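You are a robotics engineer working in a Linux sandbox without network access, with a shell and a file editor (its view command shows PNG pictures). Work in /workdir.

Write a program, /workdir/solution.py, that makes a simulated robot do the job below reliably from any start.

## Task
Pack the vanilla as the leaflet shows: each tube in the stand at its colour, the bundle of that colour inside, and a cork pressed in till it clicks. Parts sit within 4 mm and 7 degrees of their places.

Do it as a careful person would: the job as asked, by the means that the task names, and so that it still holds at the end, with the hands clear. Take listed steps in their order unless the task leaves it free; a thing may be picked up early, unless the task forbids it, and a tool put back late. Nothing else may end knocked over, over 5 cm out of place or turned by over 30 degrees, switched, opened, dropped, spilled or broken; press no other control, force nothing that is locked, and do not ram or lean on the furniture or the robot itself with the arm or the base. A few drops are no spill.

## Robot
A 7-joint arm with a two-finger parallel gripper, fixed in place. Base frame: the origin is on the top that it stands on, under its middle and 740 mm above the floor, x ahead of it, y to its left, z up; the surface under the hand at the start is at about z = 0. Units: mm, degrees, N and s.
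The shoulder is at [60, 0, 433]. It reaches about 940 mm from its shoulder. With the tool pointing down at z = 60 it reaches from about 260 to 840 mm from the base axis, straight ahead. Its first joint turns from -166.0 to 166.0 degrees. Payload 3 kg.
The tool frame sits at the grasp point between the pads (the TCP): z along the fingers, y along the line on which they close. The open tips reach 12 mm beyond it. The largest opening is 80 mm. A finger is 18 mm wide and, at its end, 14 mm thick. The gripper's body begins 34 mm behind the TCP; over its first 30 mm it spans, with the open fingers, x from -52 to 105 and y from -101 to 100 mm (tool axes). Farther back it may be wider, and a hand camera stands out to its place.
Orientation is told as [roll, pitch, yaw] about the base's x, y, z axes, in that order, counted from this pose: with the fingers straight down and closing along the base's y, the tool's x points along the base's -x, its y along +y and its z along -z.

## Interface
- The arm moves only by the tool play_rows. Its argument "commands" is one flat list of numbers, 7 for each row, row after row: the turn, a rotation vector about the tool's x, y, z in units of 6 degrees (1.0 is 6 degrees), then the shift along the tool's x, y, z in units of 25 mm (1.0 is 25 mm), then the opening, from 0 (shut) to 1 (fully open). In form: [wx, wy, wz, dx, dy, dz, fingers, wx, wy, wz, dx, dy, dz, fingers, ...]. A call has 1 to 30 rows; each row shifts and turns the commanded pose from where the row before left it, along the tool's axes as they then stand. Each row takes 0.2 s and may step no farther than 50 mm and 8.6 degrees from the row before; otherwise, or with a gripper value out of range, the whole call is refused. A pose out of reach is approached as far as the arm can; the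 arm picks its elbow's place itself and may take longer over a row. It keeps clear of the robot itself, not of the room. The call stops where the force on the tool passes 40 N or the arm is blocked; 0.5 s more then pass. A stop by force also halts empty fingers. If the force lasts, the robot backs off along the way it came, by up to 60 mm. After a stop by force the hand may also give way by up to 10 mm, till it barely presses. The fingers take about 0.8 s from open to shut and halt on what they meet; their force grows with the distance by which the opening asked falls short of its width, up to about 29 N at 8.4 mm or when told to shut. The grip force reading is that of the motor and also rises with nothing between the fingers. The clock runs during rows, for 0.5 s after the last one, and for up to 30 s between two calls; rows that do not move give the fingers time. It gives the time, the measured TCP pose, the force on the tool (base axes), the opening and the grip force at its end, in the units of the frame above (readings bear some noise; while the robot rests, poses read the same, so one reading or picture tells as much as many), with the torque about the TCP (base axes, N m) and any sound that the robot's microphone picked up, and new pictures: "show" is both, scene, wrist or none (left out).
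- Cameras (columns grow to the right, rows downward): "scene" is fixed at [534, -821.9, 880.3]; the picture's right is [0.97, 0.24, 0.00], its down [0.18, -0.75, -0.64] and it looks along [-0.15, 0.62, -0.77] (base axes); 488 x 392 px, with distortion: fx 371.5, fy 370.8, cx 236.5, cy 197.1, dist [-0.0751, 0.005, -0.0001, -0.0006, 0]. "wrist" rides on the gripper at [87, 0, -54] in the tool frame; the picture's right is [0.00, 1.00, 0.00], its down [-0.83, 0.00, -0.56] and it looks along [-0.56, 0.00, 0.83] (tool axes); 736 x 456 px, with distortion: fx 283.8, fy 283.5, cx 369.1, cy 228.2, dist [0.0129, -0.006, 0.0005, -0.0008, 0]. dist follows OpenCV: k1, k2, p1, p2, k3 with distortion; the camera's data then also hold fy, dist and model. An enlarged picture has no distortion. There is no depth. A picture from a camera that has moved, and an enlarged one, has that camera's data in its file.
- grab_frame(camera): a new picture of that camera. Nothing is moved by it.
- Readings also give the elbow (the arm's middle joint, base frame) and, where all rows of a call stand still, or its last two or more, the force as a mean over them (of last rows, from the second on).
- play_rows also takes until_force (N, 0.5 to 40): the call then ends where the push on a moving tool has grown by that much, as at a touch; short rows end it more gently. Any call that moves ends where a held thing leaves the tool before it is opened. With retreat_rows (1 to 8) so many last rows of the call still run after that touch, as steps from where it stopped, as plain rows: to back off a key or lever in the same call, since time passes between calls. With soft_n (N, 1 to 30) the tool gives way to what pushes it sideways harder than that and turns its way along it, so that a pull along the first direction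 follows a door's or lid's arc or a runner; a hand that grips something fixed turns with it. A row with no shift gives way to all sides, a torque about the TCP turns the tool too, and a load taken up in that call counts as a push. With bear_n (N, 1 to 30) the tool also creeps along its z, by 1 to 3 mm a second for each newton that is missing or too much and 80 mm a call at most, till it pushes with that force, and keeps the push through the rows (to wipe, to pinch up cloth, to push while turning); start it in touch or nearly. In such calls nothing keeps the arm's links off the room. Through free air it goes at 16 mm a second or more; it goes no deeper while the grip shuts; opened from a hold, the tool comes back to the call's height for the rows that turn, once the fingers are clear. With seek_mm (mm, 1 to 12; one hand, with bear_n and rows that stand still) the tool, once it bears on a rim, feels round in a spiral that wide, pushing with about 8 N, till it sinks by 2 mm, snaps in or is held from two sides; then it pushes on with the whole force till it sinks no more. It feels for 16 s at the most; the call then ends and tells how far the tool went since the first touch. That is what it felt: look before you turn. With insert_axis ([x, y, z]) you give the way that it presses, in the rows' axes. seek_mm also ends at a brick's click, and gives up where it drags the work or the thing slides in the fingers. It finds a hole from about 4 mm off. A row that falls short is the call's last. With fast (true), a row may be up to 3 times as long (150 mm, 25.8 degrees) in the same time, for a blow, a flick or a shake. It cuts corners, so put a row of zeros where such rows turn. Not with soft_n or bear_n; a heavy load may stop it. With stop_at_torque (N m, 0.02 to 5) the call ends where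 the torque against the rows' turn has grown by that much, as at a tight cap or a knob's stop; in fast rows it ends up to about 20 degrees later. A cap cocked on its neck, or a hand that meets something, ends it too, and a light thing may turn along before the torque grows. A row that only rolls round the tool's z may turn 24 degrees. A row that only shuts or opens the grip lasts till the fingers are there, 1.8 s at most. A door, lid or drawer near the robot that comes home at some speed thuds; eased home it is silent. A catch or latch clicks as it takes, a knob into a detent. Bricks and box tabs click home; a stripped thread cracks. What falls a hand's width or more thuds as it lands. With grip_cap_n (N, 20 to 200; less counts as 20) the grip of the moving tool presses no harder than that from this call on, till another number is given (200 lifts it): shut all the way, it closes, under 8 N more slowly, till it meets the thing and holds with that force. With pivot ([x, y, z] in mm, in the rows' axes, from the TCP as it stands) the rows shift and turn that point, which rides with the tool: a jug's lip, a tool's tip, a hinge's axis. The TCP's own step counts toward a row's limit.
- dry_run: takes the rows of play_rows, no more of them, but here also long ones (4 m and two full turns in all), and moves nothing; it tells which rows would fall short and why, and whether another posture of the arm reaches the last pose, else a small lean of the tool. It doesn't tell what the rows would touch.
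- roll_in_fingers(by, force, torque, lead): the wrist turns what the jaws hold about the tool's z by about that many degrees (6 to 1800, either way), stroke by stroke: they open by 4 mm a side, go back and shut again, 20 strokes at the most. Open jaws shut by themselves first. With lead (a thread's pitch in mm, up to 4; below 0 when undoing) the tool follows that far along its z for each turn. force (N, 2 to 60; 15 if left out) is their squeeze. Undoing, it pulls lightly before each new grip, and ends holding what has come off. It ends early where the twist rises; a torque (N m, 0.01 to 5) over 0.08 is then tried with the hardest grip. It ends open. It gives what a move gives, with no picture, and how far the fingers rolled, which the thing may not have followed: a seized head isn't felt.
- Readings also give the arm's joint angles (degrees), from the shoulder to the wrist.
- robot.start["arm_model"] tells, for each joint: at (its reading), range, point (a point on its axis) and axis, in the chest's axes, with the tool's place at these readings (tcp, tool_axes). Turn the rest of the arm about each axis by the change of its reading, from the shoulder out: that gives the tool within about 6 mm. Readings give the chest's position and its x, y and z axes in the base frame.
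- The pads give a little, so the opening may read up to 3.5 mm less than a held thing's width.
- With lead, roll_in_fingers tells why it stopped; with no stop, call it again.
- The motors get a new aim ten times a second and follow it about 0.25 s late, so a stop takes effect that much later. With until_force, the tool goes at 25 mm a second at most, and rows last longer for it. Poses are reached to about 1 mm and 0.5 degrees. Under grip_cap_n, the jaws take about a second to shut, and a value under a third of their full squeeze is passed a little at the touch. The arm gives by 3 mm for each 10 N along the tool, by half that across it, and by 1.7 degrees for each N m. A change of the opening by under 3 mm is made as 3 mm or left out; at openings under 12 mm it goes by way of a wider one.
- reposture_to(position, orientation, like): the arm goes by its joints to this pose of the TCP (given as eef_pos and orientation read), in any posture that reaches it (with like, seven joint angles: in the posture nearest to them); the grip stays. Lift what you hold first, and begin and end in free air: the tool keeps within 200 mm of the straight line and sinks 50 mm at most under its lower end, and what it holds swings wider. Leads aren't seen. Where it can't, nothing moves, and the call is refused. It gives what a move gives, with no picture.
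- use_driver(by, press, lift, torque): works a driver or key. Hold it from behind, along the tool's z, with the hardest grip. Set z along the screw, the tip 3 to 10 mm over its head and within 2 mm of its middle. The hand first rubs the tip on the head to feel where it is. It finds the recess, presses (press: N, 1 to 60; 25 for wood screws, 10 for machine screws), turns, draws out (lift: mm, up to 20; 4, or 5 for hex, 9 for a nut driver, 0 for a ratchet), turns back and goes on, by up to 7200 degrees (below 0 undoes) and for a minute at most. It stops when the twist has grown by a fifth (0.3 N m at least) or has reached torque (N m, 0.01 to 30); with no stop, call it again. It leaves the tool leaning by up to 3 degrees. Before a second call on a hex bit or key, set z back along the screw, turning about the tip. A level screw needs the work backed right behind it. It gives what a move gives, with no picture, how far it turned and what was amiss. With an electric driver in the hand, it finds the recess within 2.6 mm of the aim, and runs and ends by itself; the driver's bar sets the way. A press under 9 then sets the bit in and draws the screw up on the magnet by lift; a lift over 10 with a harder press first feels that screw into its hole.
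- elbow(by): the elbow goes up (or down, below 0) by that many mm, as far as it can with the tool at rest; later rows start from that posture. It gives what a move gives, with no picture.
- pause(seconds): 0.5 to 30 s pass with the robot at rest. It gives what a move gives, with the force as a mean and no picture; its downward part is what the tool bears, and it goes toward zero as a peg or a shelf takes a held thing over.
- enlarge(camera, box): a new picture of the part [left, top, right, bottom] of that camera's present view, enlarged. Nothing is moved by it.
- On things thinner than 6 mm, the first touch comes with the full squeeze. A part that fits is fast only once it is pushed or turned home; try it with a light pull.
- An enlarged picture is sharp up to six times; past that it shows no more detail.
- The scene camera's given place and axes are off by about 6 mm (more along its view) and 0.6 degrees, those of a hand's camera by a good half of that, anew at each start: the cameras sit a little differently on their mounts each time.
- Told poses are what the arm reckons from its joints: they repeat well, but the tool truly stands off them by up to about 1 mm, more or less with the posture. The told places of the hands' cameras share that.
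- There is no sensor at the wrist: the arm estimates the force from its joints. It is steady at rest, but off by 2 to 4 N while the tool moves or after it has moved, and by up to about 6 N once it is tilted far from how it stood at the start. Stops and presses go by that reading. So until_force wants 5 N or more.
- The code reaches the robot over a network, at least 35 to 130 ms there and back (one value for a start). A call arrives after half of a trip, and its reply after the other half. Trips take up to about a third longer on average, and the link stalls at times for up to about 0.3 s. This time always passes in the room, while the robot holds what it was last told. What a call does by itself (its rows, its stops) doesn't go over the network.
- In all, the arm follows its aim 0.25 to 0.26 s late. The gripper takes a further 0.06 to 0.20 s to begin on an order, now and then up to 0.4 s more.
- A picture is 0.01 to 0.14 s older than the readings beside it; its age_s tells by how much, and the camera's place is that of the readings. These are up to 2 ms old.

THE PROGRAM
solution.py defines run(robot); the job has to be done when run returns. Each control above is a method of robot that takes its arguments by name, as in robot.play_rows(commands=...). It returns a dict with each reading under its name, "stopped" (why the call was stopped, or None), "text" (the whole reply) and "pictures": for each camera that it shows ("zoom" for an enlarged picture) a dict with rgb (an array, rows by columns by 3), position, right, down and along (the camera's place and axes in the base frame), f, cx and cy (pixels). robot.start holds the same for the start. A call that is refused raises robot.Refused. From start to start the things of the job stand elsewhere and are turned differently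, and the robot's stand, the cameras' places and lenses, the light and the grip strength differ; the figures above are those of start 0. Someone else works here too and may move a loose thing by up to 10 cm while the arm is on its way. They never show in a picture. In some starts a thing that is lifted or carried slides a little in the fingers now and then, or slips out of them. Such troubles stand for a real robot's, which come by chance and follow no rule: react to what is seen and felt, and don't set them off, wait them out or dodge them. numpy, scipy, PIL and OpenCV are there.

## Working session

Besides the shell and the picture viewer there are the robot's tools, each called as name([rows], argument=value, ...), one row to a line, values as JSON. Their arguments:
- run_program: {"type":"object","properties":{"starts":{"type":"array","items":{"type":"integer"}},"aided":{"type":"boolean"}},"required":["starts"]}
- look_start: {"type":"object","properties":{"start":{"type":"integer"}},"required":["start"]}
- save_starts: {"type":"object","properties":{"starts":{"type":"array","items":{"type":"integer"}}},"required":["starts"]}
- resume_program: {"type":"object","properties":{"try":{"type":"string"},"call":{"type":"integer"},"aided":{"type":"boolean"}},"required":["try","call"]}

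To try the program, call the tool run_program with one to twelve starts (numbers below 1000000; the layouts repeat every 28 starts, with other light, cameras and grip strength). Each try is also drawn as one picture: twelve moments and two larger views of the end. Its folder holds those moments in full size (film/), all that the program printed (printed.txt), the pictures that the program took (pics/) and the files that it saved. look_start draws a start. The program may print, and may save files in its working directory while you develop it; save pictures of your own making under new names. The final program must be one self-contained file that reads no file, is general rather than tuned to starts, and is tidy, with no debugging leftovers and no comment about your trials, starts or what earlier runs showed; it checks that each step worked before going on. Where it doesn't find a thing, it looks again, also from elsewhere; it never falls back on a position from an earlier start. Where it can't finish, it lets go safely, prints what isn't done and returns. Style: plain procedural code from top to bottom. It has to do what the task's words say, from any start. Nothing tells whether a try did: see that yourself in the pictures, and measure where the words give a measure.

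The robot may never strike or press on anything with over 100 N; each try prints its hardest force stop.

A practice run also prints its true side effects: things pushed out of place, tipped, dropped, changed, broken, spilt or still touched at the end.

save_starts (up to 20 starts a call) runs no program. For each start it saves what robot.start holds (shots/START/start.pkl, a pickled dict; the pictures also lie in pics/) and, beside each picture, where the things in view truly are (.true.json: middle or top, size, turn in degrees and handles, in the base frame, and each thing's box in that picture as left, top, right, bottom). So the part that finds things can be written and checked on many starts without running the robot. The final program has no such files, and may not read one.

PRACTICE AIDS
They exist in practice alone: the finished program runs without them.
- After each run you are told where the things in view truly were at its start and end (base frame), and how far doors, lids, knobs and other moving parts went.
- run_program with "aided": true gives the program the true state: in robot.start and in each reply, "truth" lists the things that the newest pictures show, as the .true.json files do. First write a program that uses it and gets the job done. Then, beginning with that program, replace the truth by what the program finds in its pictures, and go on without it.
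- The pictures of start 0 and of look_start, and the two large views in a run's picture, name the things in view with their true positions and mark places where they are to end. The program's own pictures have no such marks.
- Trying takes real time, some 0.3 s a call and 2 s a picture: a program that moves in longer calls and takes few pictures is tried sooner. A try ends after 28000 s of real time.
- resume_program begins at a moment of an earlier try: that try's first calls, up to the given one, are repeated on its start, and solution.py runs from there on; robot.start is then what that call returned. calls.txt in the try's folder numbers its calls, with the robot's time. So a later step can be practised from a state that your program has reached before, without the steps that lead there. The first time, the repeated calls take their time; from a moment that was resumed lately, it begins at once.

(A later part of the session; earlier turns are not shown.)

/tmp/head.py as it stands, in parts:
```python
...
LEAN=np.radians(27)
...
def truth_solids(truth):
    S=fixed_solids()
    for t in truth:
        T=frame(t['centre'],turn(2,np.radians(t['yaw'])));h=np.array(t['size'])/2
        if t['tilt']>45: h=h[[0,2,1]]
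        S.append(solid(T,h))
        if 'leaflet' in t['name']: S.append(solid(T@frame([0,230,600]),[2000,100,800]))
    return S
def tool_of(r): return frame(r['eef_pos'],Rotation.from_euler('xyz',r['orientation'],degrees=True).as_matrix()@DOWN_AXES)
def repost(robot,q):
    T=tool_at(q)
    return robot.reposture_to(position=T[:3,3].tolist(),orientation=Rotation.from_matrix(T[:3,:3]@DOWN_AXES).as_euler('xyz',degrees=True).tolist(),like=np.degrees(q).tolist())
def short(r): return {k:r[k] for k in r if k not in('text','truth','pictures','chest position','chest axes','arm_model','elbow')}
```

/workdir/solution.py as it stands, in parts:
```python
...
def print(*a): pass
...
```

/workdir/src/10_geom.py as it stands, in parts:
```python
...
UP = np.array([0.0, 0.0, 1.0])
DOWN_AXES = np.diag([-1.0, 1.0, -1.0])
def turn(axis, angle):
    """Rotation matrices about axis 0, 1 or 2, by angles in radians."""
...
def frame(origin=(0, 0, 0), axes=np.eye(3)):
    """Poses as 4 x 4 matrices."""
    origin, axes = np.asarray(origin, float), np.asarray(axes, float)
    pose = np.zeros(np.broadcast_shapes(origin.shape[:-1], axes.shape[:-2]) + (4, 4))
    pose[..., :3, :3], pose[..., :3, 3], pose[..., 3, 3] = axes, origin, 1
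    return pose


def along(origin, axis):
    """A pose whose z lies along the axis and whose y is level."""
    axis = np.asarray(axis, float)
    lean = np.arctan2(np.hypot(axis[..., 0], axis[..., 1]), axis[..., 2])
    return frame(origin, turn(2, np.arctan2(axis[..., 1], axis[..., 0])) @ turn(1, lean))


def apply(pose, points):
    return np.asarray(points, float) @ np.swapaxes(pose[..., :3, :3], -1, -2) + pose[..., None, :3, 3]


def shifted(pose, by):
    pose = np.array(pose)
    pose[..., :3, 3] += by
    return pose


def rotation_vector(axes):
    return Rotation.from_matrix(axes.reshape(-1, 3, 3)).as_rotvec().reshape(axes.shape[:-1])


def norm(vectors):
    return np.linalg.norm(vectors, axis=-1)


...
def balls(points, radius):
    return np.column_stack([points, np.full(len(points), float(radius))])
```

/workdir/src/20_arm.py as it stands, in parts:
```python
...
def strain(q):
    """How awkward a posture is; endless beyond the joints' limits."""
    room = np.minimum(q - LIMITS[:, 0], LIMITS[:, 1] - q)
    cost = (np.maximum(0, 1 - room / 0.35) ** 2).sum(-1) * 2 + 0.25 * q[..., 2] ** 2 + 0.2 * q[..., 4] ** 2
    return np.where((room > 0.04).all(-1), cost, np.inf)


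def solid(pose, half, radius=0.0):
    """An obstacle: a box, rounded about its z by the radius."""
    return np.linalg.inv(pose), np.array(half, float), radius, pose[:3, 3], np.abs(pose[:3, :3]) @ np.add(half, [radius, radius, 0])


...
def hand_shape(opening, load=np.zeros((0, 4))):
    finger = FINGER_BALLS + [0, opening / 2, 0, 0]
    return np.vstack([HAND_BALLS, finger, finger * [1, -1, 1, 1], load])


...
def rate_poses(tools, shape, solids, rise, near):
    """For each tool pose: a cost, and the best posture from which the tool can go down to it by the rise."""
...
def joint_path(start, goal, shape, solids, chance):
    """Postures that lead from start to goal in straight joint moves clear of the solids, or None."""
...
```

```bash
cd /workdir && cat /tmp/head.py; echo ------; cat /tmp/expl2.py; echo ------; cat base.py; echo -----; cat ov.py rect.py mont.py
```

```text
import pickle
LEAN=np.radians(27)
def fixed_solids():
    return [solid(frame([0,0,-50]),[3000,3000,50]),solid(frame([-30,45,85]),[180,165,15]),solid(frame([0,0,35]),[0,0,35],100),
      solid(frame([-160,170,700]),[0,0,600],32),solid(frame([20,0,130]),[40,25,30],72),solid(frame([60,0,215]),[0,0,115],66),solid(frame([60,0,415]),[0,0,85],105)]
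def truth_solids(truth):
    S=fixed_solids()
    for t in truth:
        T=frame(t['centre'],turn(2,np.radians(t['yaw'])));h=np.array(t['size'])/2
        if t['tilt']>45: h=h[[0,2,1]]
        S.append(solid(T,h))
        if 'leaflet' in t['name']: S.append(solid(T@frame([0,230,600]),[2000,100,800]))
    return S
def tool_of(r): return frame(r['eef_pos'],Rotation.from_euler('xyz',r['orientation'],degrees=True).as_matrix()@DOWN_AXES)
def repost(robot,q):
    T=tool_at(q)
    return robot.reposture_to(position=T[:3,3].tolist(),orientation=Rotation.from_matrix(T[:3,:3]@DOWN_AXES).as_euler('xyz',degrees=True).tolist(),like=np.degrees(q).tolist())
def short(r): return {k:r[k] for k in r if k not in('text','truth','pictures','chest position','chest axes','arm_model','elbow')}
------
def run(robot):
    r=robot.start;log=[];rng=np.random.default_rng(0);seen={}
    def note(z):
        for t in z['truth']: seen[(t['name'],tuple(t['centre']))]=t
    note(r)
    up=max(0,450-r['eef_pos'][2]);n=int(up/40)+1
    r=robot.play_rows(commands=[0,0,0,0,0,-up/n/25,1]*n)
    first=1 if r['eef_pos'][1]>0 else -1
    for az in (55*first,0,-55*first):
        r=repost(robot,np.radians([az,-25,0,117,0,104,0]));print(r['clock'],r['eef_pos'])
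        tiles=[]
        for box in ([0,0,376,233],[360,0,736,233],[0,223,376,456],[360,223,736,456]):
            z=robot.enlarge(camera='wrist',box=box);tiles.append(z['pictures']['zoom']);note(z)
        log.append(('survey',short(r),tiles))
    tiles=[]
    for box in ([0,0,250,201],[238,0,488,201],[0,191,250,392],[238,191,488,392]):
        z=robot.enlarge(camera='scene',box=box);tiles.append(z['pictures']['zoom']);note(z)
    log.append(('scene',short(r),tiles))
    truth=list(seen.values())
    S=truth_solids(truth);shape=hand_shape(80)
    st=[t for t in truth if 'stand' in t['name']][0];P=np.array(st['centre'])+[0,0,17]
    CAM=np.array([87,0,-54.]);d=np.array([-np.sin(.45),0,np.cos(.45)])
    az=np.degrees(np.arctan2(P[1],P[0]-60))
    for dist,g,a in ((330,0,az-80),(330,0,az+80),(270,0,az)):
        ys=np.radians(np.arange(0,360,10));ax=turn(2,ys)@turn(1,-np.radians(g))@DOWN_AXES
        tools=frame(np.array(P)-ax@(d*dist+CAM),ax);q=np.radians(r['joint angles'])
        c,tops=rate_poses(tools,shape,S,0,q);c=c+5*(1-np.cos(ys-np.radians(a)))
        k=c.argmin()
        if not np.isfinite(c[k]): print('none',g,a);continue
        way=joint_path(q,tops[k],shape,S,rng)
        if way is None: print('noway');continue
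        try:
            for w in way: r=repost(robot,w);print(len(way),r['clock'],np.round(np.degrees(w)-r['joint angles'],1),r['stopped'])
        except robot.Refused as e: print('refused',e,np.round(np.degrees(q)),np.round(np.degrees(w)));continue
        u=[369,228-283.8*np.tan(.6-.45)];h=130/dist*283.8;w=h*736/456
        z=robot.enlarge(camera='wrist',box=[int(u[0]-w),int(u[1]-h),int(u[0]+w),int(u[1]+h)])
        z2=robot.play_rows(commands=[0,0,0,0,0,0,1]);print(r['eef_pos'],z2['eef_pos'],r['orientation'],z2['orientation'])
        log.append(('stand',short(r),z['pictures']['zoom']))
    pickle.dump((truth,log),open('log.pkl','wb'))
------
import numpy as np, cv2, time, pickle
from scipy.spatial.transform import Rotation as Rot
R0=np.diag([-1.,1,-1])
def pose(r):
    return np.array(r['eef_pos']), Rot.from_euler('xyz',r['orientation'],degrees=True).as_matrix()@R0
def rpy(R): return [float(a) for a in Rot.from_matrix(R@R0).as_euler('xyz',degrees=True)]
def Rz(a): return Rot.from_euler('z',a,degrees=True).as_matrix()
def Ry(a): return Rot.from_euler('y',a,degrees=True).as_matrix()
def Rx(a): return Rot.from_euler('x',a,degrees=True).as_matrix()
def short(r): return {k:r[k] for k in r if k not in('text','truth','pictures','chest position','chest axes','arm_model','elbow')}
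def rows(p0,Ra,p,R,g,step=40,turn=7):
    w=Rot.from_matrix(Ra.T@R).as_rotvec(); d=np.array(p)-p0
    n=int(max(1,np.ceil(np.linalg.norm(d)/step),np.ceil(np.degrees(np.linalg.norm(w))/turn)))
    out=[]
    for i in range(n):
        Ri=Ra@Rot.from_rotvec(w*i/n).as_matrix()
        out.append([*np.degrees(w)/n/6,*(Ri.T@d)/n/25,g])
    return out
def go(robot,r,p,R,g,step=40,turn=7,**kw):
    rs=rows(*pose(r),p,R,g,step,turn)
    for i in range(0,len(rs),30):
        r=robot.play_rows(commands=[float(x) for row in rs[i:i+30] for x in row],**kw)
        if r['stopped']: break
    return r
def proj(c,P):
    P=np.atleast_2d(P)-c['position']
    x,y,z=P@c['right'],P@c['down'],P@c['along']
    x,y=x/z,y/z
    if 'dist' in c:
        k1,k2,p1,p2,k3=c['dist'];r2=x*x+y*y;k=1+r2*(k1+r2*(k2+r2*k3))
        x,y=x*k+2*p1*x*y+p2*(r2+2*x*x),y*k+p1*(r2+2*y*y)+2*p2*x*y
    return np.stack([c['f']*x+c['cx'],c.get('fy',c['f'])*y+c['cy']],-1)
def zoom(robot,cam,c,P,size):
    u=proj(c,P)[0];h=size/2*c['f']/((np.array(P)-c['position'])@c['along'])
    H,W=c['rgb'].shape[:2];w=h*W/H
    return robot.enlarge(camera=cam,box=[int(max(0,u[0]-w)),int(max(0,u[1]-h)),int(min(W,u[0]+w)),int(min(H,u[1]+h))])['pictures']['zoom']
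def ray(c,uv):
    uv=np.atleast_2d(np.array(uv,float))
    K=np.array([[c['f'],0,c['cx']],[0,c.get('fy',c['f']),c['cy']],[0,0,1]])
    n=cv2.undistortPoints(uv[:,None],K,np.array(c.get('dist',np.zeros(5)),float))[:,0]
    return n[:,:1]*c['right']+n[:,1:]*c['down']+c['along']
def hit(c,uv,z):
    d=ray(c,uv);return c['position']+d*((z-c['position'][2])/d[:,2])[:,None]
-----
from base import *
import itertools
def drawbox(im,c,p,R,lo,hi,col,s=1):
    V=np.array(list(itertools.product(*zip(lo,hi))),float)
    U=(proj(c,V@R.T+p)+.5)*s-.5
    for i in range(8):
        for b in (1,2,4):
            if not i&b: cv2.line(im,tuple((U[i]*16).astype(int)),tuple((U[i|b]*16).astype(int)),col,1,cv2.LINE_AA,4)
def big(c,s): return cv2.resize(c['rgb'][...,::-1],None,fx=s,fy=s,interpolation=cv2.INTER_CUBIC)
if __name__=='__main__':
    log=pickle.load(open('runs/004_start2/log.pkl','rb'))
    out=[]
    for r,c,w in log:
        p,R=pose(r);im=big(c,1.7);g=r['gripper_width']/2
        p=p+c['right']*0
        for lo,hi,col in (([-20,-101,-66],[20,100,-34],(0,0,255)),([-30,-104,-100],[30,104,-66],(0,0,255)),([-52,-16,-100],[-32,16,-54],(0,255,0)),([69,-15,-73],[105,15,-36],(0,255,0)),([-9,g,-8],[9,g+14,12],(255,0,0)),([-10,-g-26,-34],[10,-g,-8],(255,0,0)),([-44,-44,-160],[44,44,-107],(255,0,255)),([-32,-88,-150],[32,-30,-107],(255,255,0))):
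            drawbox(im,c,p,R,lo,hi,col,1.7)
        out.append(im)
    cv2.imwrite('v/m.png',np.vstack([np.hstack(out[:2]),np.hstack([out[2],cv2.resize(log[0][2]['rgb'][...,::-1],out[2].shape[1::-1])])]))
from base import *
def rect(c,O,ex,ey,xs,ys,s=5):
    X,Y=np.meshgrid(np.arange(xs[0],xs[1],1/s),np.arange(ys[1],ys[0],-1/s))
    P=np.array(O)+X.reshape(-1,1)*ex+Y.reshape(-1,1)*ey
    U=proj(c,P).reshape(*X.shape,2).astype(np.float32)
    im=cv2.remap(c['rgb'][...,::-1],U[...,0],U[...,1],cv2.INTER_CUBIC)
    im=(255*(im/255.)**.65).astype(np.uint8).copy()
    for x in range(int(np.ceil(xs[0]/10))*10,xs[1],10):
        u=int((x-xs[0])*s);cv2.line(im,(u,0),(u,8),(255,0,255));cv2.putText(im,str(x),(u-8,20),0,.3,(255,0,255))
    for y in range(int(np.ceil(ys[0]/10))*10,ys[1],10):
        v=int((ys[1]-y)*s);cv2.line(im,(0,v),(8,v),(255,0,255));cv2.putText(im,str(y),(10,v+3),0,.3,(255,0,255))
    for x in range(int(np.ceil(xs[0]/10))*10,xs[1],10):
        for y in range(int(np.ceil(ys[0]/10))*10,ys[1],10): cv2.circle(im,(int((x-xs[0])*s),int((ys[1]-y)*s)),1,(255,255,0),-1)
    return im
if __name__=='__main__':
    truth,log=pickle.load(open('runs/006_start0/log.pkl','rb'))
    R=Rz(84);A=rect(log[4][2],[458,-100,34],R[:,0],R[:,1],(-140,140),(-45,45),6)
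    R=Rz(-43);B=rect(log[7][2],[596,-245,22],R[:,1],-R[:,0],(-70,70),(-40,35),6)
    def side(c,O,xs,ys,s):
        d=np.array(O)-c['position'];d[2]=0;d/=np.linalg.norm(d);return rect(c,O,np.cross(d,[0,0,1]),np.array([0,0,1.]),xs,ys,s)
    C=side(log[12][2],[483,-361,0],(-25,25),(-10,35),10)
    D=side(log[6][2],[303,87,0],(-25,25),(-20,160),5.5)
    W=np.zeros((1000,2000,3),np.uint8)
    for im,(y,x) in ((A,(0,0)),(B,(545,0)),(C,(545,900)),(D,(0,1700))): W[y:y+im.shape[0],x:x+im.shape[1]]=im
    cv2.imwrite('v/m.png',W)
    for k in (6,12): print(log[k][2]['position'])
import sys
from PIL import Image, ImageDraw
def mont(files,out,cols=3,scale=1.0):
    ims=[Image.open(f).convert('RGB') for f in files]
    ims=[i.resize((int(i.width*scale),int(i.height*scale)),Image.LANCZOS) for i in ims]
    w=max(i.width for i in ims);h=max(i.height for i in ims)
    W=Image.new('RGB',(w*min(cols,len(ims)),h*((len(ims)+cols-1)//cols)))
    for k,i in enumerate(ims):
        ImageDraw.Draw(i).text((3,3),files[k].split('/')[-1],fill=(255,0,255))
        W.paste(i,((k%cols)*w,(k//cols)*h))
    W.save(out)
if __name__=='__main__':
    mont(sys.argv[4:],sys.argv[1],int(sys.argv[2]),float(sys.argv[3]))
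```

```bash
cd /workdir && cat > stitch.py <<'EOF'
import pickle,glob,numpy as np,cv2
def load(n):
    f=glob.glob(f'/workdir/runs/00[789]_start{n}/log.pkl')[0]
    return pickle.load(open(f,'rb'))
if __name__=='__main__':
    truth,log=load(28)
    for t in truth: print(t)
    for k,r,t in log:
        if k!='stand':
            for p in t: print(k,p['rgb'].shape,{a:np.round(p[a],2) for a in p if a!='rgb'})
            im=np.vstack([np.hstack([t[0]['rgb'],t[1]['rgb']]),np.hstack([t[2]['rgb'],t[3]['rgb']])])
    ims=[np.vstack([np.hstack([t[0]['rgb'],t[1]['rgb']]),np.hstack([t[2]['rgb'],t[3]['rgb']])]) for k,r,t in log if k=='survey']
    cv2.imwrite('v/m.png',np.vstack([i[:700] for i in ims])[...,::-1])
EOF
python3 stitch.py; ls runs
```

```text
{'name': 'vanilla stand', 'centre': [458.0, -100.0, 17.0], 'size': [270.0, 76.0, 34.0], 'yaw': 84.0, 'tilt': 0, 'foot_top_z': [0.0, 34.0]}
{'name': 'red label tube', 'centre': [402.0, 164.0, 75.0], 'size': [30.0, 29.0, 150.0], 'yaw': -48.0, 'tilt': 0, 'foot_top_z': [0.0, 150.0]}
{'name': 'red tied vanilla bundle', 'centre': [672.0, -315.0, 22.0], 'size': [19.0, 16.0, 126.0], 'yaw': -43.0, 'tilt': 90, 'foot_top_z': [14.0, 30.0]}
{'name': 'yellow label tube', 'centre': [238.0, 125.0, 75.0], 'size': [30.0, 29.0, 150.0], 'yaw': 171.0, 'tilt': 0, 'foot_top_z': [0.0, 150.0]}
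{'name': 'yellow tied vanilla bundle', 'centre': [596.0, -245.0, 22.0], 'size': [19.0, 16.0, 126.0], 'yaw': -43.0, 'tilt': 90, 'foot_top_z': [14.0, 30.0]}
{'name': 'green label tube', 'centre': [303.0, 87.0, 75.0], 'size': [30.0, 29.0, 150.0], 'yaw': 164.0, 'tilt': 0, 'foot_top_z': [0.0, 150.0]}
{'name': 'green tied vanilla bundle', 'centre': [710.0, -350.0, 22.0], 'size': [19.0, 16.0, 126.0], 'yaw': -43.0, 'tilt': 90, 'foot_top_z': [14.0, 30.0]}
{'name': 'blue label tube', 'centre': [237.0, 243.0, 75.0], 'size': [30.0, 29.0, 150.0], 'yaw': 111.0, 'tilt': 0, 'foot_top_z': [0.0, 150.0]}
{'name': 'blue tied vanilla bundle', 'centre': [634.0, -280.0, 22.0], 'size': [19.0, 16.0, 126.0], 'yaw': -43.0, 'tilt': 90, 'foot_top_z': [14.0, 30.0]}
{'name': 'cork stopper', 'centre': [315.0, -303.0, 13.0], 'size': [34.0, 34.0, 27.0], 'yaw': 135.0, 'tilt': 0, 'foot_top_z': [0.0, 27.0]}
{'name': 'cork stopper', 'centre': [483.0, -361.0, 13.0], 'size': [34.0, 34.0, 27.0], 'yaw': 161.0, 'tilt': 0, 'foot_top_z': [0.0, 27.0]}
{'name': 'cork stopper', 'centre': [296.0, -228.0, 13.0], 'size': [34.0, 34.0, 27.0], 'yaw': -22.0, 'tilt': 0, 'foot_top_z': [0.0, 27.0]}
{'name': 'cork stopper', 'centre': [672.0, -487.0, 13.0], 'size': [34.0, 34.0, 27.0], 'yaw': 158.0, 'tilt': 0, 'foot_top_z': [0.0, 27.0]}
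{'name': 'vanilla leaflet', 'centre': [628.0, 133.0, 133.0], 'size': [420.0, 193.0, 265.0], 'yaw': -45.0, 'tilt': 0, 'foot_top_z': [0.0, 265.0]}
{'name': 'mug', 'centre': [262.0, 502.0, 48.0], 'size': [116.0, 78.0, 95.0], 'yaw': 105.0, 'tilt': 0, 'foot_top_z': [0.0, 95.0], 'handles': [[248.0, 554.0, 56.0]]}
survey (454, 736, 3) {'position': array([223.5, 233.9, 675. ]), 'right': array([-0.82,  0.57, -0.01]), 'down': array([0.54, 0.78, 0.32]), 'along': array([ 0.19,  0.26, -0.95]), 'f': np.float64(551.2), 'cx': np.float64(719.6), 'cy': np.float64(444.9), 'age_s': np.float64(0.02)}
survey (454, 736, 3) {'position': array([224. , 234.3, 675.4]), 'right': array([-0.82,  0.57, -0.  ]), 'down': array([0.54, 0.78, 0.31]), 'along': array([ 0.18,  0.26, -0.95]), 'f': np.float64(548.9), 'cx': np.float64(19.3), 'cy': np.float64(444.9), 'age_s': np.float64(0.02)}
survey (454, 736, 3) {'position': array([224.5, 234.4, 675.5]), 'right': array([-0.82,  0.57, -0.  ]), 'down': array([0.54, 0.78, 0.31]), 'along': array([ 0.18,  0.25, -0.95]), 'f': np.float64(553.4), 'cx': np.float64(720.2), 'cy': np.float64(10.4), 'age_s': np.float64(0.02)}
survey (454, 736, 3) {'position': array([224.5, 234.4, 675.6]), 'right': array([-0.82,  0.57, -0.  ]), 'down': array([0.54, 0.78, 0.31]), 'along': array([ 0.18,  0.25, -0.95]), 'f': np.float64(551.0), 'cx': np.float64(18.5), 'cy': np.float64(10.4), 'age_s': np.float64(0.02)}
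survey (454, 736, 3) {'position': array([347.2,  -0.9, 675.4]), 'right': array([0., 1., 0.]), 'down': array([ 0.95, -0.  ,  0.31]), 'along': array([ 0.31,  0.  , -0.95]), 'f': np.float64(551.2), 'cx': np.float64(719.6), 'cy': np.float64(444.9), 'age_s': np.float64(0.04)}
survey (454, 736, 3) {'position': array([347.2,  -0.7, 675.4]), 'right': array([0., 1., 0.]), 'down': array([ 0.95, -0.  ,  0.31]), 'along': array([ 0.31,  0.  , -0.95]), 'f': np.float64(548.9), 'cx': np.float64(19.3), 'cy': np.float64(444.9), 'age_s': np.float64(0.04)}
survey (454, 736, 3) {'position': array([347.2,  -0.7, 675.4]), 'right': array([0., 1., 0.]), 'down': array([ 0.95, -0.  ,  0.31]), 'along': array([ 0.31,  0.  , -0.95]), 'f': np.float64(553.4), 'cx': np.float64(720.2), 'cy': np.float64(10.4), 'age_s': np.float64(0.04)}
survey (454, 736, 3) {'position': array([ 3.472e+02, -6.000e-01,  6.754e+02]), 'right': array([0., 1., 0.]), 'down': array([ 0.95, -0.  ,  0.31]), 'along': array([ 0.31,  0.  , -0.95]), 'f': np.float64(551.0), 'cx': np.float64(18.5), 'cy': np.float64(10.4), 'age_s': np.float64(0.03)}
survey (454, 736, 3) {'position': array([ 224.7, -235.8,  675.6]), 'right': array([0.82, 0.57, 0.  ]), 'down': array([ 0.55, -0.78,  0.31]), 'along': array([ 0.18, -0.25, -0.95]), 'f': np.float64(551.2), 'cx': np.float64(719.6), 'cy': np.float64(444.9), 'age_s': np.float64(0.04)}
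survey (454, 736, 3) {'position': array([ 224.8, -235.7,  675.6]), 'right': array([0.82, 0.57, 0.  ]), 'down': array([ 0.55, -0.78,  0.31]), 'along': array([ 0.18, -0.25, -0.95]), 'f': np.float64(548.9), 'cx': np.float64(19.3), 'cy': np.float64(444.9), 'age_s': np.float64(0.04)}
survey (454, 736, 3) {'position': array([ 224.8, -235.8,  675.6]), 'right': array([ 0.82,  0.58, -0.  ]), 'down': array([ 0.55, -0.78,  0.31]), 'along': array([ 0.18, -0.25, -0.95]), 'f': np.float64(553.4), 'cx': np.float64(720.2), 'cy': np.float64(10.4), 'age_s': np.float64(0.04)}
survey (454, 736, 3) {'position': array([ 224.7, -235.8,  675.5]), 'right': array([ 0.82,  0.58, -0.  ]), 'down': array([ 0.55, -0.78,  0.31]), 'along': array([ 0.18, -0.25, -0.95]), 'f': np.float64(551.0), 'cx': np.float64(18.5), 'cy': np.float64(10.4), 'age_s': np.float64(0.04)}
scene (392, 488, 3) {'position': array([ 635.8, -713.9,  899.9]), 'right': array([0.87, 0.49, 0.  ]), 'down': array([ 0.4 , -0.71, -0.57]), 'along': array([-0.28,  0.5 , -0.82]), 'f': np.float64(615.4), 'cx': np.float64(461.2), 'cy': np.float64(384.2), 'age_s': np.float64(0.04)}
scene (392, 488, 3) {'position': array([ 635.8, -713.9,  899.9]), 'right': array([0.87, 0.49, 0.  ]), 'down': array([ 0.4 , -0.71, -0.57]), 'along': array([-0.28,  0.5 , -0.82]), 'f': np.float64(610.2), 'cx': np.float64(-2.5), 'cy': np.float64(384.2), 'age_s': np.float64(0.03)}
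scene (392, 488, 3) {'position': array([ 635.8, -713.9,  899.9]), 'right': array([0.87, 0.49, 0.  ]), 'down': array([ 0.4 , -0.71, -0.57]), 'along': array([-0.28,  0.5 , -0.82]), 'f': np.float64(615.7), 'cx': np.float64(461.2), 'cy': np.float64(11.5), 'age_s': np.float64(0.02)}
scene (392, 488, 3) {'position': array([ 635.8, -713.9,  899.9]), 'right': array([0.87, 0.49, 0.  ]), 'down': array([ 0.4 , -0.71, -0.57]), 'along': array([-0.28,  0.5 , -0.82]), 'f': np.float64(610.8), 'cx': np.float64(-2.6), 'cy': np.float64(11.4), 'age_s': np.float64(0.04)}
003_start2
004_start2
005_start19
005_start5
006_start0
007_start28
007_start29
007_start30
007_start31
007_start32
007_start33
007_start34
007_start35
007_start36
007_start37
007_start38
007_start39
008_start41
008_start42
008_start43
008_start44
008_start46
008_start47
008_start50
008_start51
008_start52
008_start53
```

View /workdir/v/m.png

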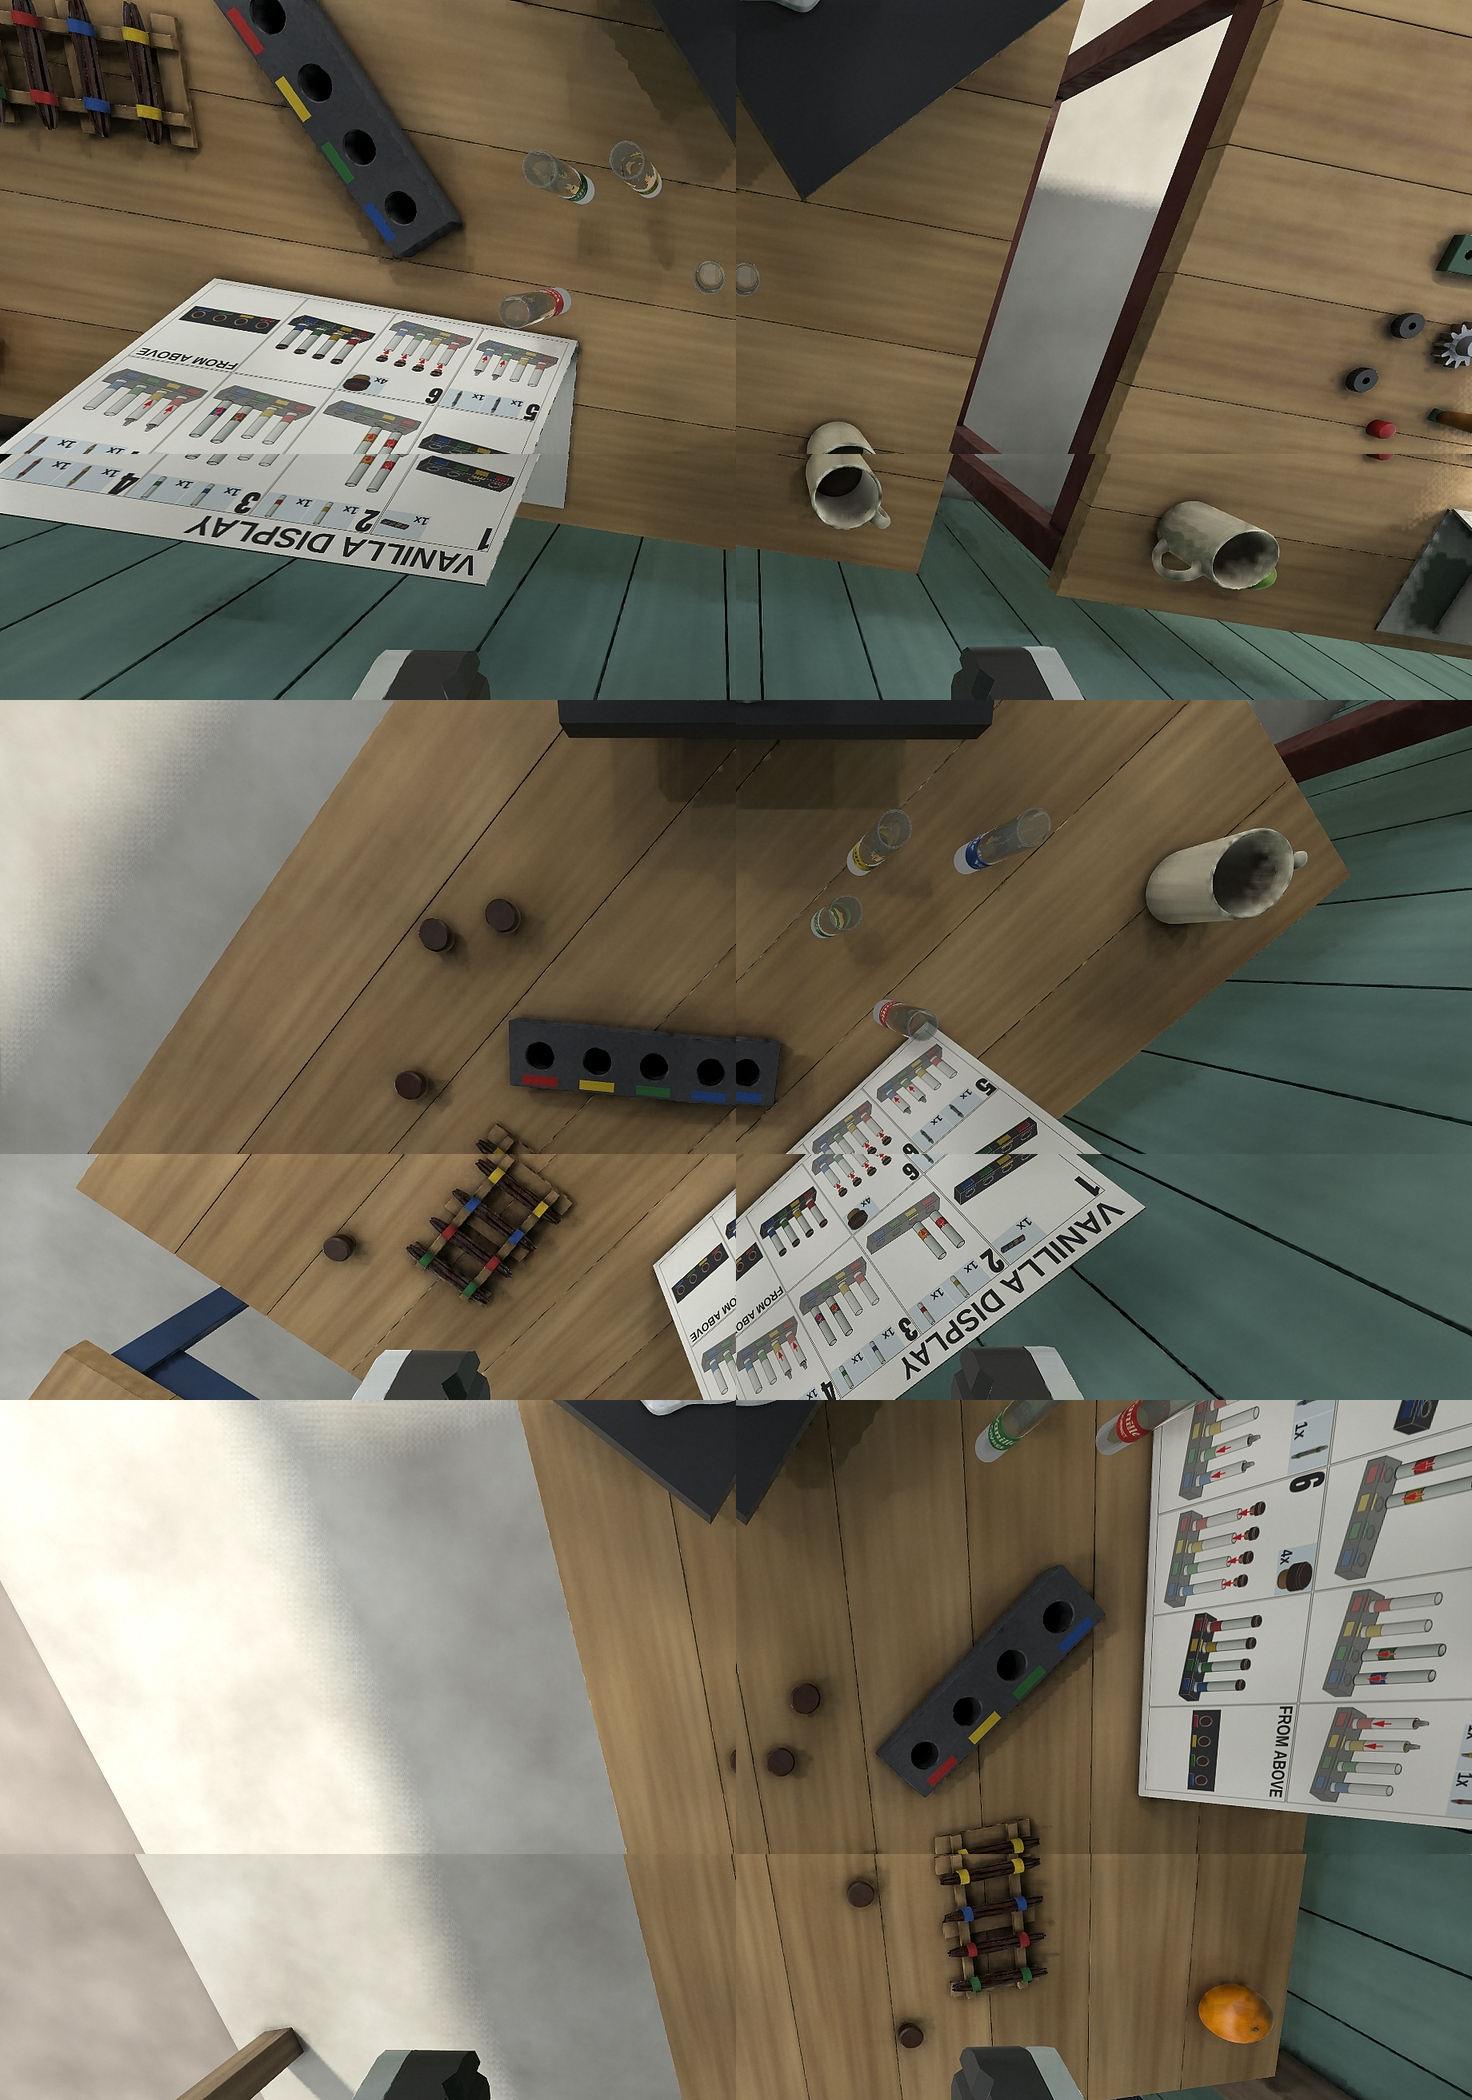

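```bash
cd /workdir && cat > /tmp/phys.py <<'EOF'
def note(job, reply):
    job.tool, job.q = tool_of(reply), np.radians(reply["joint angles"])
    job.width, job.force, job.reply = reply["gripper_width"], np.array(reply["contact_force"]), reply
def glide(job, goal, step=30.0, rest=1, **options):
    twist = rotation_vector(job.tool[:3, :3].T @ goal[:3, :3]); way = goal[:3, 3] - job.tool[:3, 3]
    n = int(np.ceil(max(norm(way) / step, np.degrees(norm(twist)) / 6, 1)))
    rows = [[*np.degrees(twist) / n / 6, *(way @ job.tool[:3, :3] @ Rotation.from_rotvec(twist * k / n).as_matrix()) / n / 25, job.opening / 80] for k in range(n)]
    rows += [[0] * 6 + [job.opening / 80]] * rest
    for k in range(0, len(rows), 30):
        note(job, job.robot.play_rows(commands=np.ravel(rows[k:k + 30]).tolist(), **options))
        if job.reply["stopped"]: print('STOP',job.reply['stopped']);return False
    return True
def err(job,goal): return np.round(job.tool[:3,3]-goal[:3,3],1),np.round(np.degrees(norm(rotation_vector(job.tool[:3, :3].T @ goal[:3, :3]))),2)
def reach(job,goal,step=30):
    for k in range(3):
        glide(job,goal,step); 
        if job.verbose: print('  reach',*err(job,goal))
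        if norm(job.tool[:3,3]-goal[:3,3])<0.35: break
def grip(job,opening,**o):
    job.opening=opening
    note(job,job.robot.play_rows(commands=[0]*6+[opening/80],**o))
def travel(job,q,shape,S):
    way=joint_path(job.q,q,shape,S,job.chance)
    for w in way:
        a=job.q;n=int(np.abs(w-a).max()/1.0)+1
        for k in range(1,n+1): note(job,repost(job.robot,a+(w-a)*k/n))
def truth(job,name):
    z=job.robot.grab_frame(camera='scene');L=[t for t in z['truth'] if name in t['name']]
    print('   truth',[(t['name'][:14],t['centre'],t['tilt'],t['foot_top_z']) for t in L]);return L
def snap(job,name,P,size):
    c=job.robot.grab_frame(camera='wrist')['pictures']['wrist']
    job.log.append((name,short(job.reply),c))
def G(g,h,dx=0): return frame([dx,0,h],turn(1,np.radians(g))@DOWN_AXES)
SP=frame(axes=turn(2,np.radians(np.arange(0,360,15))))
def st(job,tag): print(tag,'z',round(job.tool[2,3],1),'w',job.width,'F',job.force,'T',job.reply['ft_torque'],[l for l in job.reply['text'].split('\n') if 'sound' in l or 'click' in l or 'thud' in l])
def run(robot):
    job=SimpleNamespace(robot=robot,opening=80,chance=np.random.default_rng(0),log=[],verbose=True);note(job,robot.start)
    T={t['name']+(str(i) if 'cork' in t['name'] else ''):t for i,t in enumerate(robot.start['truth'])}
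    S=lambda *skip: truth_solids([t for n,t in T.items() if n not in skip])
    stand=T['vanilla stand'];SF=frame([*stand['centre'][:2],0],turn(2,np.radians(stand['yaw'])))
    for col,hx in (('red',-99),('yellow',-33)):
        hole=SF@frame([hx,0,0]);n=col+' label tube';t=T[n];P=frame([*t['centre'][:2],0])
        g=G(0,132);load=balls(apply(np.linalg.inv(g),np.linspace([0,0,14],[0,0,136],10)),15)
        tools=P@SP@g;c,tops=rate_poses(tools,hand_shape(56),S(n),60,job.q);k=c.argmin()
        travel(job,tops[k],hand_shape(80),S());grip(job,56);reach(job,shifted(tools[k],60*UP));glide(job,tools[k],15);print(*err(job,tools[k]));grip(job,0);st(job,'grip')
        glide(job,shifted(job.tool,70*UP),15);st(job,'lift');snap(job,'tube',None,0)
        tools=hole@SP@g;c,tops=rate_poses(tools,hand_shape(56),S(n),50,job.q);k=c.argmin()
        travel(job,tops[k],hand_shape(30,load),S(n));reach(job,shifted(tools[k],42*UP));st(job,'over');truth(job,n);snap(job,'tube over',None,0)
        glide(job,shifted(tools[k],-3*UP),2,until_force=8);st(job,'down');truth(job,n)
        grip(job,56);glide(job,shifted(job.tool,60*UP),15);T[n]=truth(job,n)[0];job.verbose=False
        n=col+' tied vanilla bundle';t=T[n];a=np.radians(t['yaw']+90);ax=np.array([np.cos(a),np.sin(a),0])
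        g=G(-45,35 if col=='red' else 50,0);B=np.array([along(t['centre'],s*ax)@frame(axes=turn(2,r)) for s in (1,-1) for r in (0,np.pi)])
        tools=shifted(B@g,(8 if col=='red' else 3)*UP);c,tops=rate_poses(tools,hand_shape(36),S(n),60,job.q);k=c.argmin();print(c,tools[k][:3,:3].round(2))
        g=np.linalg.inv(B[k])@tools[k];load=balls(apply(np.linalg.inv(g),np.linspace([0,0,-55],[0,0,55],10)),10)
        travel(job,tops[k],hand_shape(56),S());grip(job,36);reach(job,shifted(tools[k],60*UP));glide(job,tools[k],10,until_force=10);st(job,'at');grip(job,0);st(job,'grip')
        glide(job,shifted(job.tool,70*UP),15);st(job,'lift');snap(job,'bundle',None,0);truth(job,n)
        top=T[col+' label tube']['foot_top_z'][1];h=g[2,3]
        tools=shifted(hole,(top+19-h)*UP)@SP@g;c,tops=rate_poses(tools,hand_shape(36),S(n),h+63,job.q);k=c.argmin();print(c.min())
        travel(job,tops[k],hand_shape(19,load),S(n));reach(job,shifted(tools[k],(h+55)*UP));st(job,'over');truth(job,n);snap(job,'bundle over',None,0)
        glide(job,tools[k],5,until_force=8);st(job,'down');grip(job,36);st(job,'open');glide(job,shifted(job.tool,60*UP),15);truth(job,col);T.pop(n);snap(job,'bundle in',None,0)
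        n=[x for x in T if 'cork' in x][0];t=T[n];P=frame([*t['centre'][:2],0])
        g=G(0,26);load=balls(apply(np.linalg.inv(g),[[0,0,16]]),17)
        tools=P@SP@g;c,tops=rate_poses(tools,hand_shape(56),S(n),60,job.q);k=c.argmin()
        travel(job,tops[k],hand_shape(56),S());grip(job,56);reach(job,shifted(tools[k],60*UP));glide(job,tools[k],15);grip(job,0);st(job,'grip')
        glide(job,shifted(job.tool,70*UP),15);st(job,'lift');snap(job,'cork',None,0);T.pop(n)
        tools=shifted(hole,(top-13)*UP)@SP@g;c,tops=rate_poses(shifted(tools,6*UP),hand_shape(56),S(),40,job.q);k=c.argmin()
        travel(job,tops[k],hand_shape(34,load),S());reach(job,shifted(tools[k],18*UP));st(job,'over');snap(job,'cork over',None,0)
        for i in range(13):
            if not glide(job,shifted(job.tool,-2*UP),1,rest=2): break
            st(job,'push')
            if job.force[2]>25: break
        print(job.reply['text'])
        grip(job,56);glide(job,shifted(job.tool,60*UP),15);truth(job,'cork');truth(job,col);snap(job,'cork in',None,0)
    pickle.dump(job.log,open('log.pkl','wb'))
EOF
cat src/10_geom.py src/20_arm.py /tmp/head.py /tmp/phys.py > solution.py
```

```text
(no output)
```

run_program(starts=[0], aided=true)

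```text
start 0: the program crashed; ended at 48 s after 31 calls; force stops 0; side effects: none; picture: runs/009_start0/film.png
truly, at the start (base frame, mm): vanilla stand middle [458.0, -100.0, 17.0], turned 84.0 degrees; red label tube middle [402.0, 164.0, 75.0], turned -48.0 degrees; red tied vanilla bundle middle [672.0, -315.0, 22.0], turned -43.0 degrees; yellow label tube middle [238.0, 125.0, 75.0], turned 171.0 degrees; yellow tied vanilla bundle middle [596.0, -245.0, 22.0], turned -43.0 degrees; green label tube middle [303.0, 87.0, 75.0], turned 164.0 degrees; green tied vanilla bundle middle [710.0, -350.0, 22.0], turned -43.0 degrees; blue label tube middle [237.0, 243.0, 75.0], turned 111.0 degrees; blue tied vanilla bundle middle [634.0, -280.0, 22.0], turned -43.0 degrees; cork stopper middle [315.0, -303.0, 13.0], turned 135.0 degrees; cork stopper middle [483.0, -361.0, 13.0], turned 161.0 degrees; cork stopper middle [296.0, -228.0, 13.0], turned -22.0 degrees; cork stopper middle [672.0, -487.0, 13.0], turned 158.0 degrees; vanilla leaflet middle [628.0, 133.0, 133.0], turned -45.0 degrees
truly, at the end (base frame, mm): vanilla stand middle [458.0, -100.0, 17.0], turned 84.0 degrees; red tied vanilla bundle middle [672.0, -315.0, 22.0], turned -43.0 degrees; yellow label tube middle [238.0, 125.0, 75.0], turned 171.0 degrees; yellow tied vanilla bundle middle [596.0, -245.0, 22.0], turned -43.0 degrees; green label tube middle [303.0, 87.0, 75.0], turned 164.0 degrees; green tied vanilla bundle middle [710.0, -350.0, 22.0], turned -43.0 degrees; blue tied vanilla bundle middle [634.0, -280.0, 22.0], turned -43.0 degrees; cork stopper middle [315.0, -303.0, 13.0], turned 135.0 degrees; cork stopper middle [483.0, -361.0, 13.0],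 turned 161.0 degrees; cork stopper middle [296.0, -228.0, 13.0], turned -22.0 degrees; cork stopper middle [672.0, -487.0, 13.0], turned 158.0 degrees; drying rest middle [653.0, -297.0, 7.0], turned -43.0 degrees; vanilla leaflet middle [628.0, 133.0, 133.0], turned -45.0 degrees
  reach [-513.2 -148.6 1151.8] 163.4
  reach [-532.4 -145.  1149.2] 160.8
  reach [-442.4 -106.9  854.3] 119.2
[-503.8  -97.2  856.4] 110.1
grip z 988.3 w 0.0 F [ 1.5 -2.3  1.8] T [-0.14, -0.51, 0.33] []
lift z 996.2 w 0.0 F [ 0.8 -1.3  2.1] T [-0.11, -0.5, 0.47] []
  reach [-0.1  0.1 -0.4] 0.32
  reach [-0.1  0.1 -0.4] 0.41
  reach [-0.2 -0.  -0.4] 0.28
over z 173.6 w 0.0 F [-0.6 -0.4  2.9] T [-0.13, -0.21, 0.25] []
   truth []
down z 130.5 w 0.0 F [-1.1 -0.6  1.3] T [0.06, -0.29, 0.04] []
   truth []
   truth []
Traceback (most recent call last):
  File "solution.py", line 328, in run
    grip(job,56);glide(job,shifted(job.tool,60*UP),15);T[n]=truth(job,n)[0];job.verbose=False
                                                            ~~~~~~~~~~~~^^^
IndexError: list index out of range
```

```bash
cd /workdir && python3 - <<'EOF'
s=open('/tmp/head.py').read()
s=s.replace("""        S.append(solid(T,h))
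        if 'leaflet' in t['name']: S.append(solid(T@frame([0,230,600]),[2000,100,800]))""","""        if 'leaflet' in t['name']:
            S.append(solid(T@frame([0,230,600]),[2000,100,800]));S.append(solid(T@frame([0,67,0]),[210,30,133]))
            S.append(solid(T@frame([0,-96.5,-133],turn(0,-LEAN))@frame([0,30,148]),[210,30,149]))
        elif 'tube' in t['name'] and t['tilt']<45: S.append(solid(T,[0,0,75],15))
        else: S.append(solid(T,h))""")
open('/tmp/head.py','w').write(s)
s=open('/tmp/phys.py').read()
s=s.replace("def travel(job,q,shape,S):\n","def travel(job,q,shape,S):\n    assert np.isfinite(strain(q))\n")
open('/tmp/phys.py','w').write(s)
EOF
cat src/10_geom.py src/20_arm.py /tmp/head.py /tmp/phys.py > solution.py
```

```text
(no output)
```

run_program(starts=[0], aided=true)

```text
start 0: the program ran to its end; ended at 213 s after 163 calls; force stops 0; side effects: none; picture: runs/010_start0/film.png
truly, at the start (base frame, mm): vanilla stand middle [458.0, -100.0, 17.0], turned 84.0 degrees; red label tube middle [402.0, 164.0, 75.0], turned -48.0 degrees; red tied vanilla bundle middle [672.0, -315.0, 22.0], turned -43.0 degrees; yellow label tube middle [238.0, 125.0, 75.0], turned 171.0 degrees; yellow tied vanilla bundle middle [596.0, -245.0, 22.0], turned -43.0 degrees; green label tube middle [303.0, 87.0, 75.0], turned 164.0 degrees; green tied vanilla bundle middle [710.0, -350.0, 22.0], turned -43.0 degrees; blue label tube middle [237.0, 243.0, 75.0], turned 111.0 degrees; blue tied vanilla bundle middle [634.0, -280.0, 22.0], turned -43.0 degrees; cork stopper middle [315.0, -303.0, 13.0], turned 135.0 degrees; cork stopper middle [483.0, -361.0, 13.0], turned 161.0 degrees; cork stopper middle [296.0, -228.0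, 13.0], turned -22.0 degrees; cork stopper middle [672.0, -487.0, 13.0], turned 158.0 degrees; vanilla leaflet middle [628.0, 133.0, 133.0], turned -45.0 degrees
truly, at the end (base frame, mm): vanilla stand middle [458.0, -100.0, 17.0], turned 84.0 degrees; red label tube middle [448.0, -199.0, 83.0], turned -99.0 degrees; red tied vanilla bundle middle [448.0, -199.0, 77.0], turned -141.0 degrees; yellow label tube middle [455.0, -133.0, 83.0], turned -106.0 degrees; yellow tied vanilla bundle middle [454.0, -133.0, 77.0], turned 68.0 degrees; green label tube middle [303.0, 87.0, 75.0], turned 164.0 degrees; green tied vanilla bundle middle [710.0, -350.0, 22.0], turned -43.0 degrees; blue label tube middle [237.0, 243.0, 75.0], turned 111.0 degrees; blue tied vanilla bundle middle [634.0, -280.0, 22.0], turned -43.0 degrees; cork stopper middle [448.0, -199.0, 159.0], turned 159.0 degrees; cork stopper middle [455.0, -133.0, 159.0], turned -175.0 degrees; cork stopper middle [296.0, -228.0, 13.0], turned -22.0 degrees; cork stopper middle [672.0, -487.0, 13.0], turned 158.0 degrees; drying rest middle [653.0, -297.0, 7.0], turned -43.0 degrees; vanilla leaflet middle [628.0, 133.0, 133.0], turned -45.0 degrees
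] []
grip z 25.6 w 17.8 F [0.7 0.9 4. ] T [0.06, -0.36, 0.22] []
lift z 94.9 w 17.8 F [ 0.7  0.3 -0.3] T [-0.25, 0.05, 0.09] []
   truth [('yellow tied va', [595.0, -244.0, 91.0], 90, [83.0, 100.0])]
2.3200193038525754
over z 282.4 w 17.8 F [0.2 0.8 2.4] T [-0.3, -0.45, 0.35] []
   truth [('yellow tied va', [455.0, -133.0, 233.0], 179, [170.0, 296.0])]
down z 176.2 w 17.8 F [ 0.5 -0.3  3.4] T [-0.21, -0.5, 0.19] []
open z 176.2 w 36.0 F [ 0.4 -0.3  3.7] T [-0.21, -0.51, 0.19] []
   truth [('yellow label t', [455.0, -133.0, 83.0], 0, [8.0, 158.0]), ('yellow tied va', [454.0, -133.0, 77.0], 180, [14.0, 140.0])]
grip z 25.8 w 33.3 F [-0.1  0.8  0.5] T [-0.15, -0.25, 0.16] []
lift z 96.0 w 33.3 F [-0.2  0.7 -0.8] T [0.03, -0.4, 0.06] []
over z 188.1 w 33.3 F [-0.8  0.5  0. ] T [-0.33, -0.23, 0.1] []
push z 186.9 w 33.3 F [-0.5  0.3  0.2] T [-0.12, -0.14, 0.11] []
push z 184.6 w 33.3 F [-0.6  1.   1.3] T [-0.19, -0.14, 0.08] []
push z 183.0 w 33.3 F [-0.9  1.2  0.9] T [-0.22, -0.29, 0.08] []
push z 180.6 w 33.3 F [-0.8  0.7  1.1] T [-0.11, -0.2, 0.11] []
push z 179.0 w 33.3 F [-0.5  0.4  1.4] T [-0.16, -0.23, 0.31] []
push z 176.7 w 33.3 F [-0.2  0.7  0.8] T [-0.13, -0.31, 0.06] []
push z 174.6 w 33.3 F [-0.5  0.8  1.1] T [0.01, -0.25, 0.1] []
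push z 173.0 w 33.3 F [-0.2  1.1  0.9] T [-0.25, -0.25, 0.2] []
push z 172.8 w 33.3 F [-0.7  1.3  5.9] T [-0.39, -0.13, 0.22] []
push z 172.7 w 33.3 F [-1.8  1.3 11.1] T [-0.31, -0.15, 0.1] []
push z 172.5 w 33.3 F [-2.2  1.3 15.8] T [-0.31, -0.12, 0.02] []
push z 171.5 w 33.3 F [-1.5  0.9 18.9] T [-0.11, -0.14, 0.11] []
push z 171.6 w 33.3 F [-2.2  0.8 23.9] T [-0.03, -0.25, 0.14] []
clock: 209.3
eef_pos: [456.8, -133.6, 171.6]
orientation: [-0.2, 0.3, 144.1]
contact_force: [-2.2, 0.8, 23.9]
mean force: [-2.35, 0.83, 24.0]
ft_torque: [-0.03, -0.25, 0.14]
gripper_width: 33.3
gripper_force: 28.9
joint angles: [-12.6, 12.0, -5.1, 152.3, 4.5, 15.4, -166.0]
elbow: [200.9, -39.0, 724.8]
joints allow a turn about the tool's z of: [330.0, -90.0]
chest position: [0.0, -0.1, 432.9]
chest axes: [[1.0, 0.0, 0.0003], [0.0, 1.0, -0.0001], [-0.0003, 0.0001, 1.0]]
   truth [('cork stopper', [448.0, -199.0, 159.0], 0, [146.0, 173.0]), ('cork stopper', [455.0, -133.0, 159.0], 0, [146.0, 173.0]), ('cork stopper', [296.0, -228.0, 13.0], 0, [0.0, 27.0]), ('cork stopper', [672.0, -487.0, 13.0], 0, [0.0, 27.0])]
   truth [('yellow label t', [455.0, -133.0, 83.0], 0, [8.0, 158.0]), ('yellow tied va', [454.0, -133.0, 77.0], 180, [14.0, 140.0])]
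```

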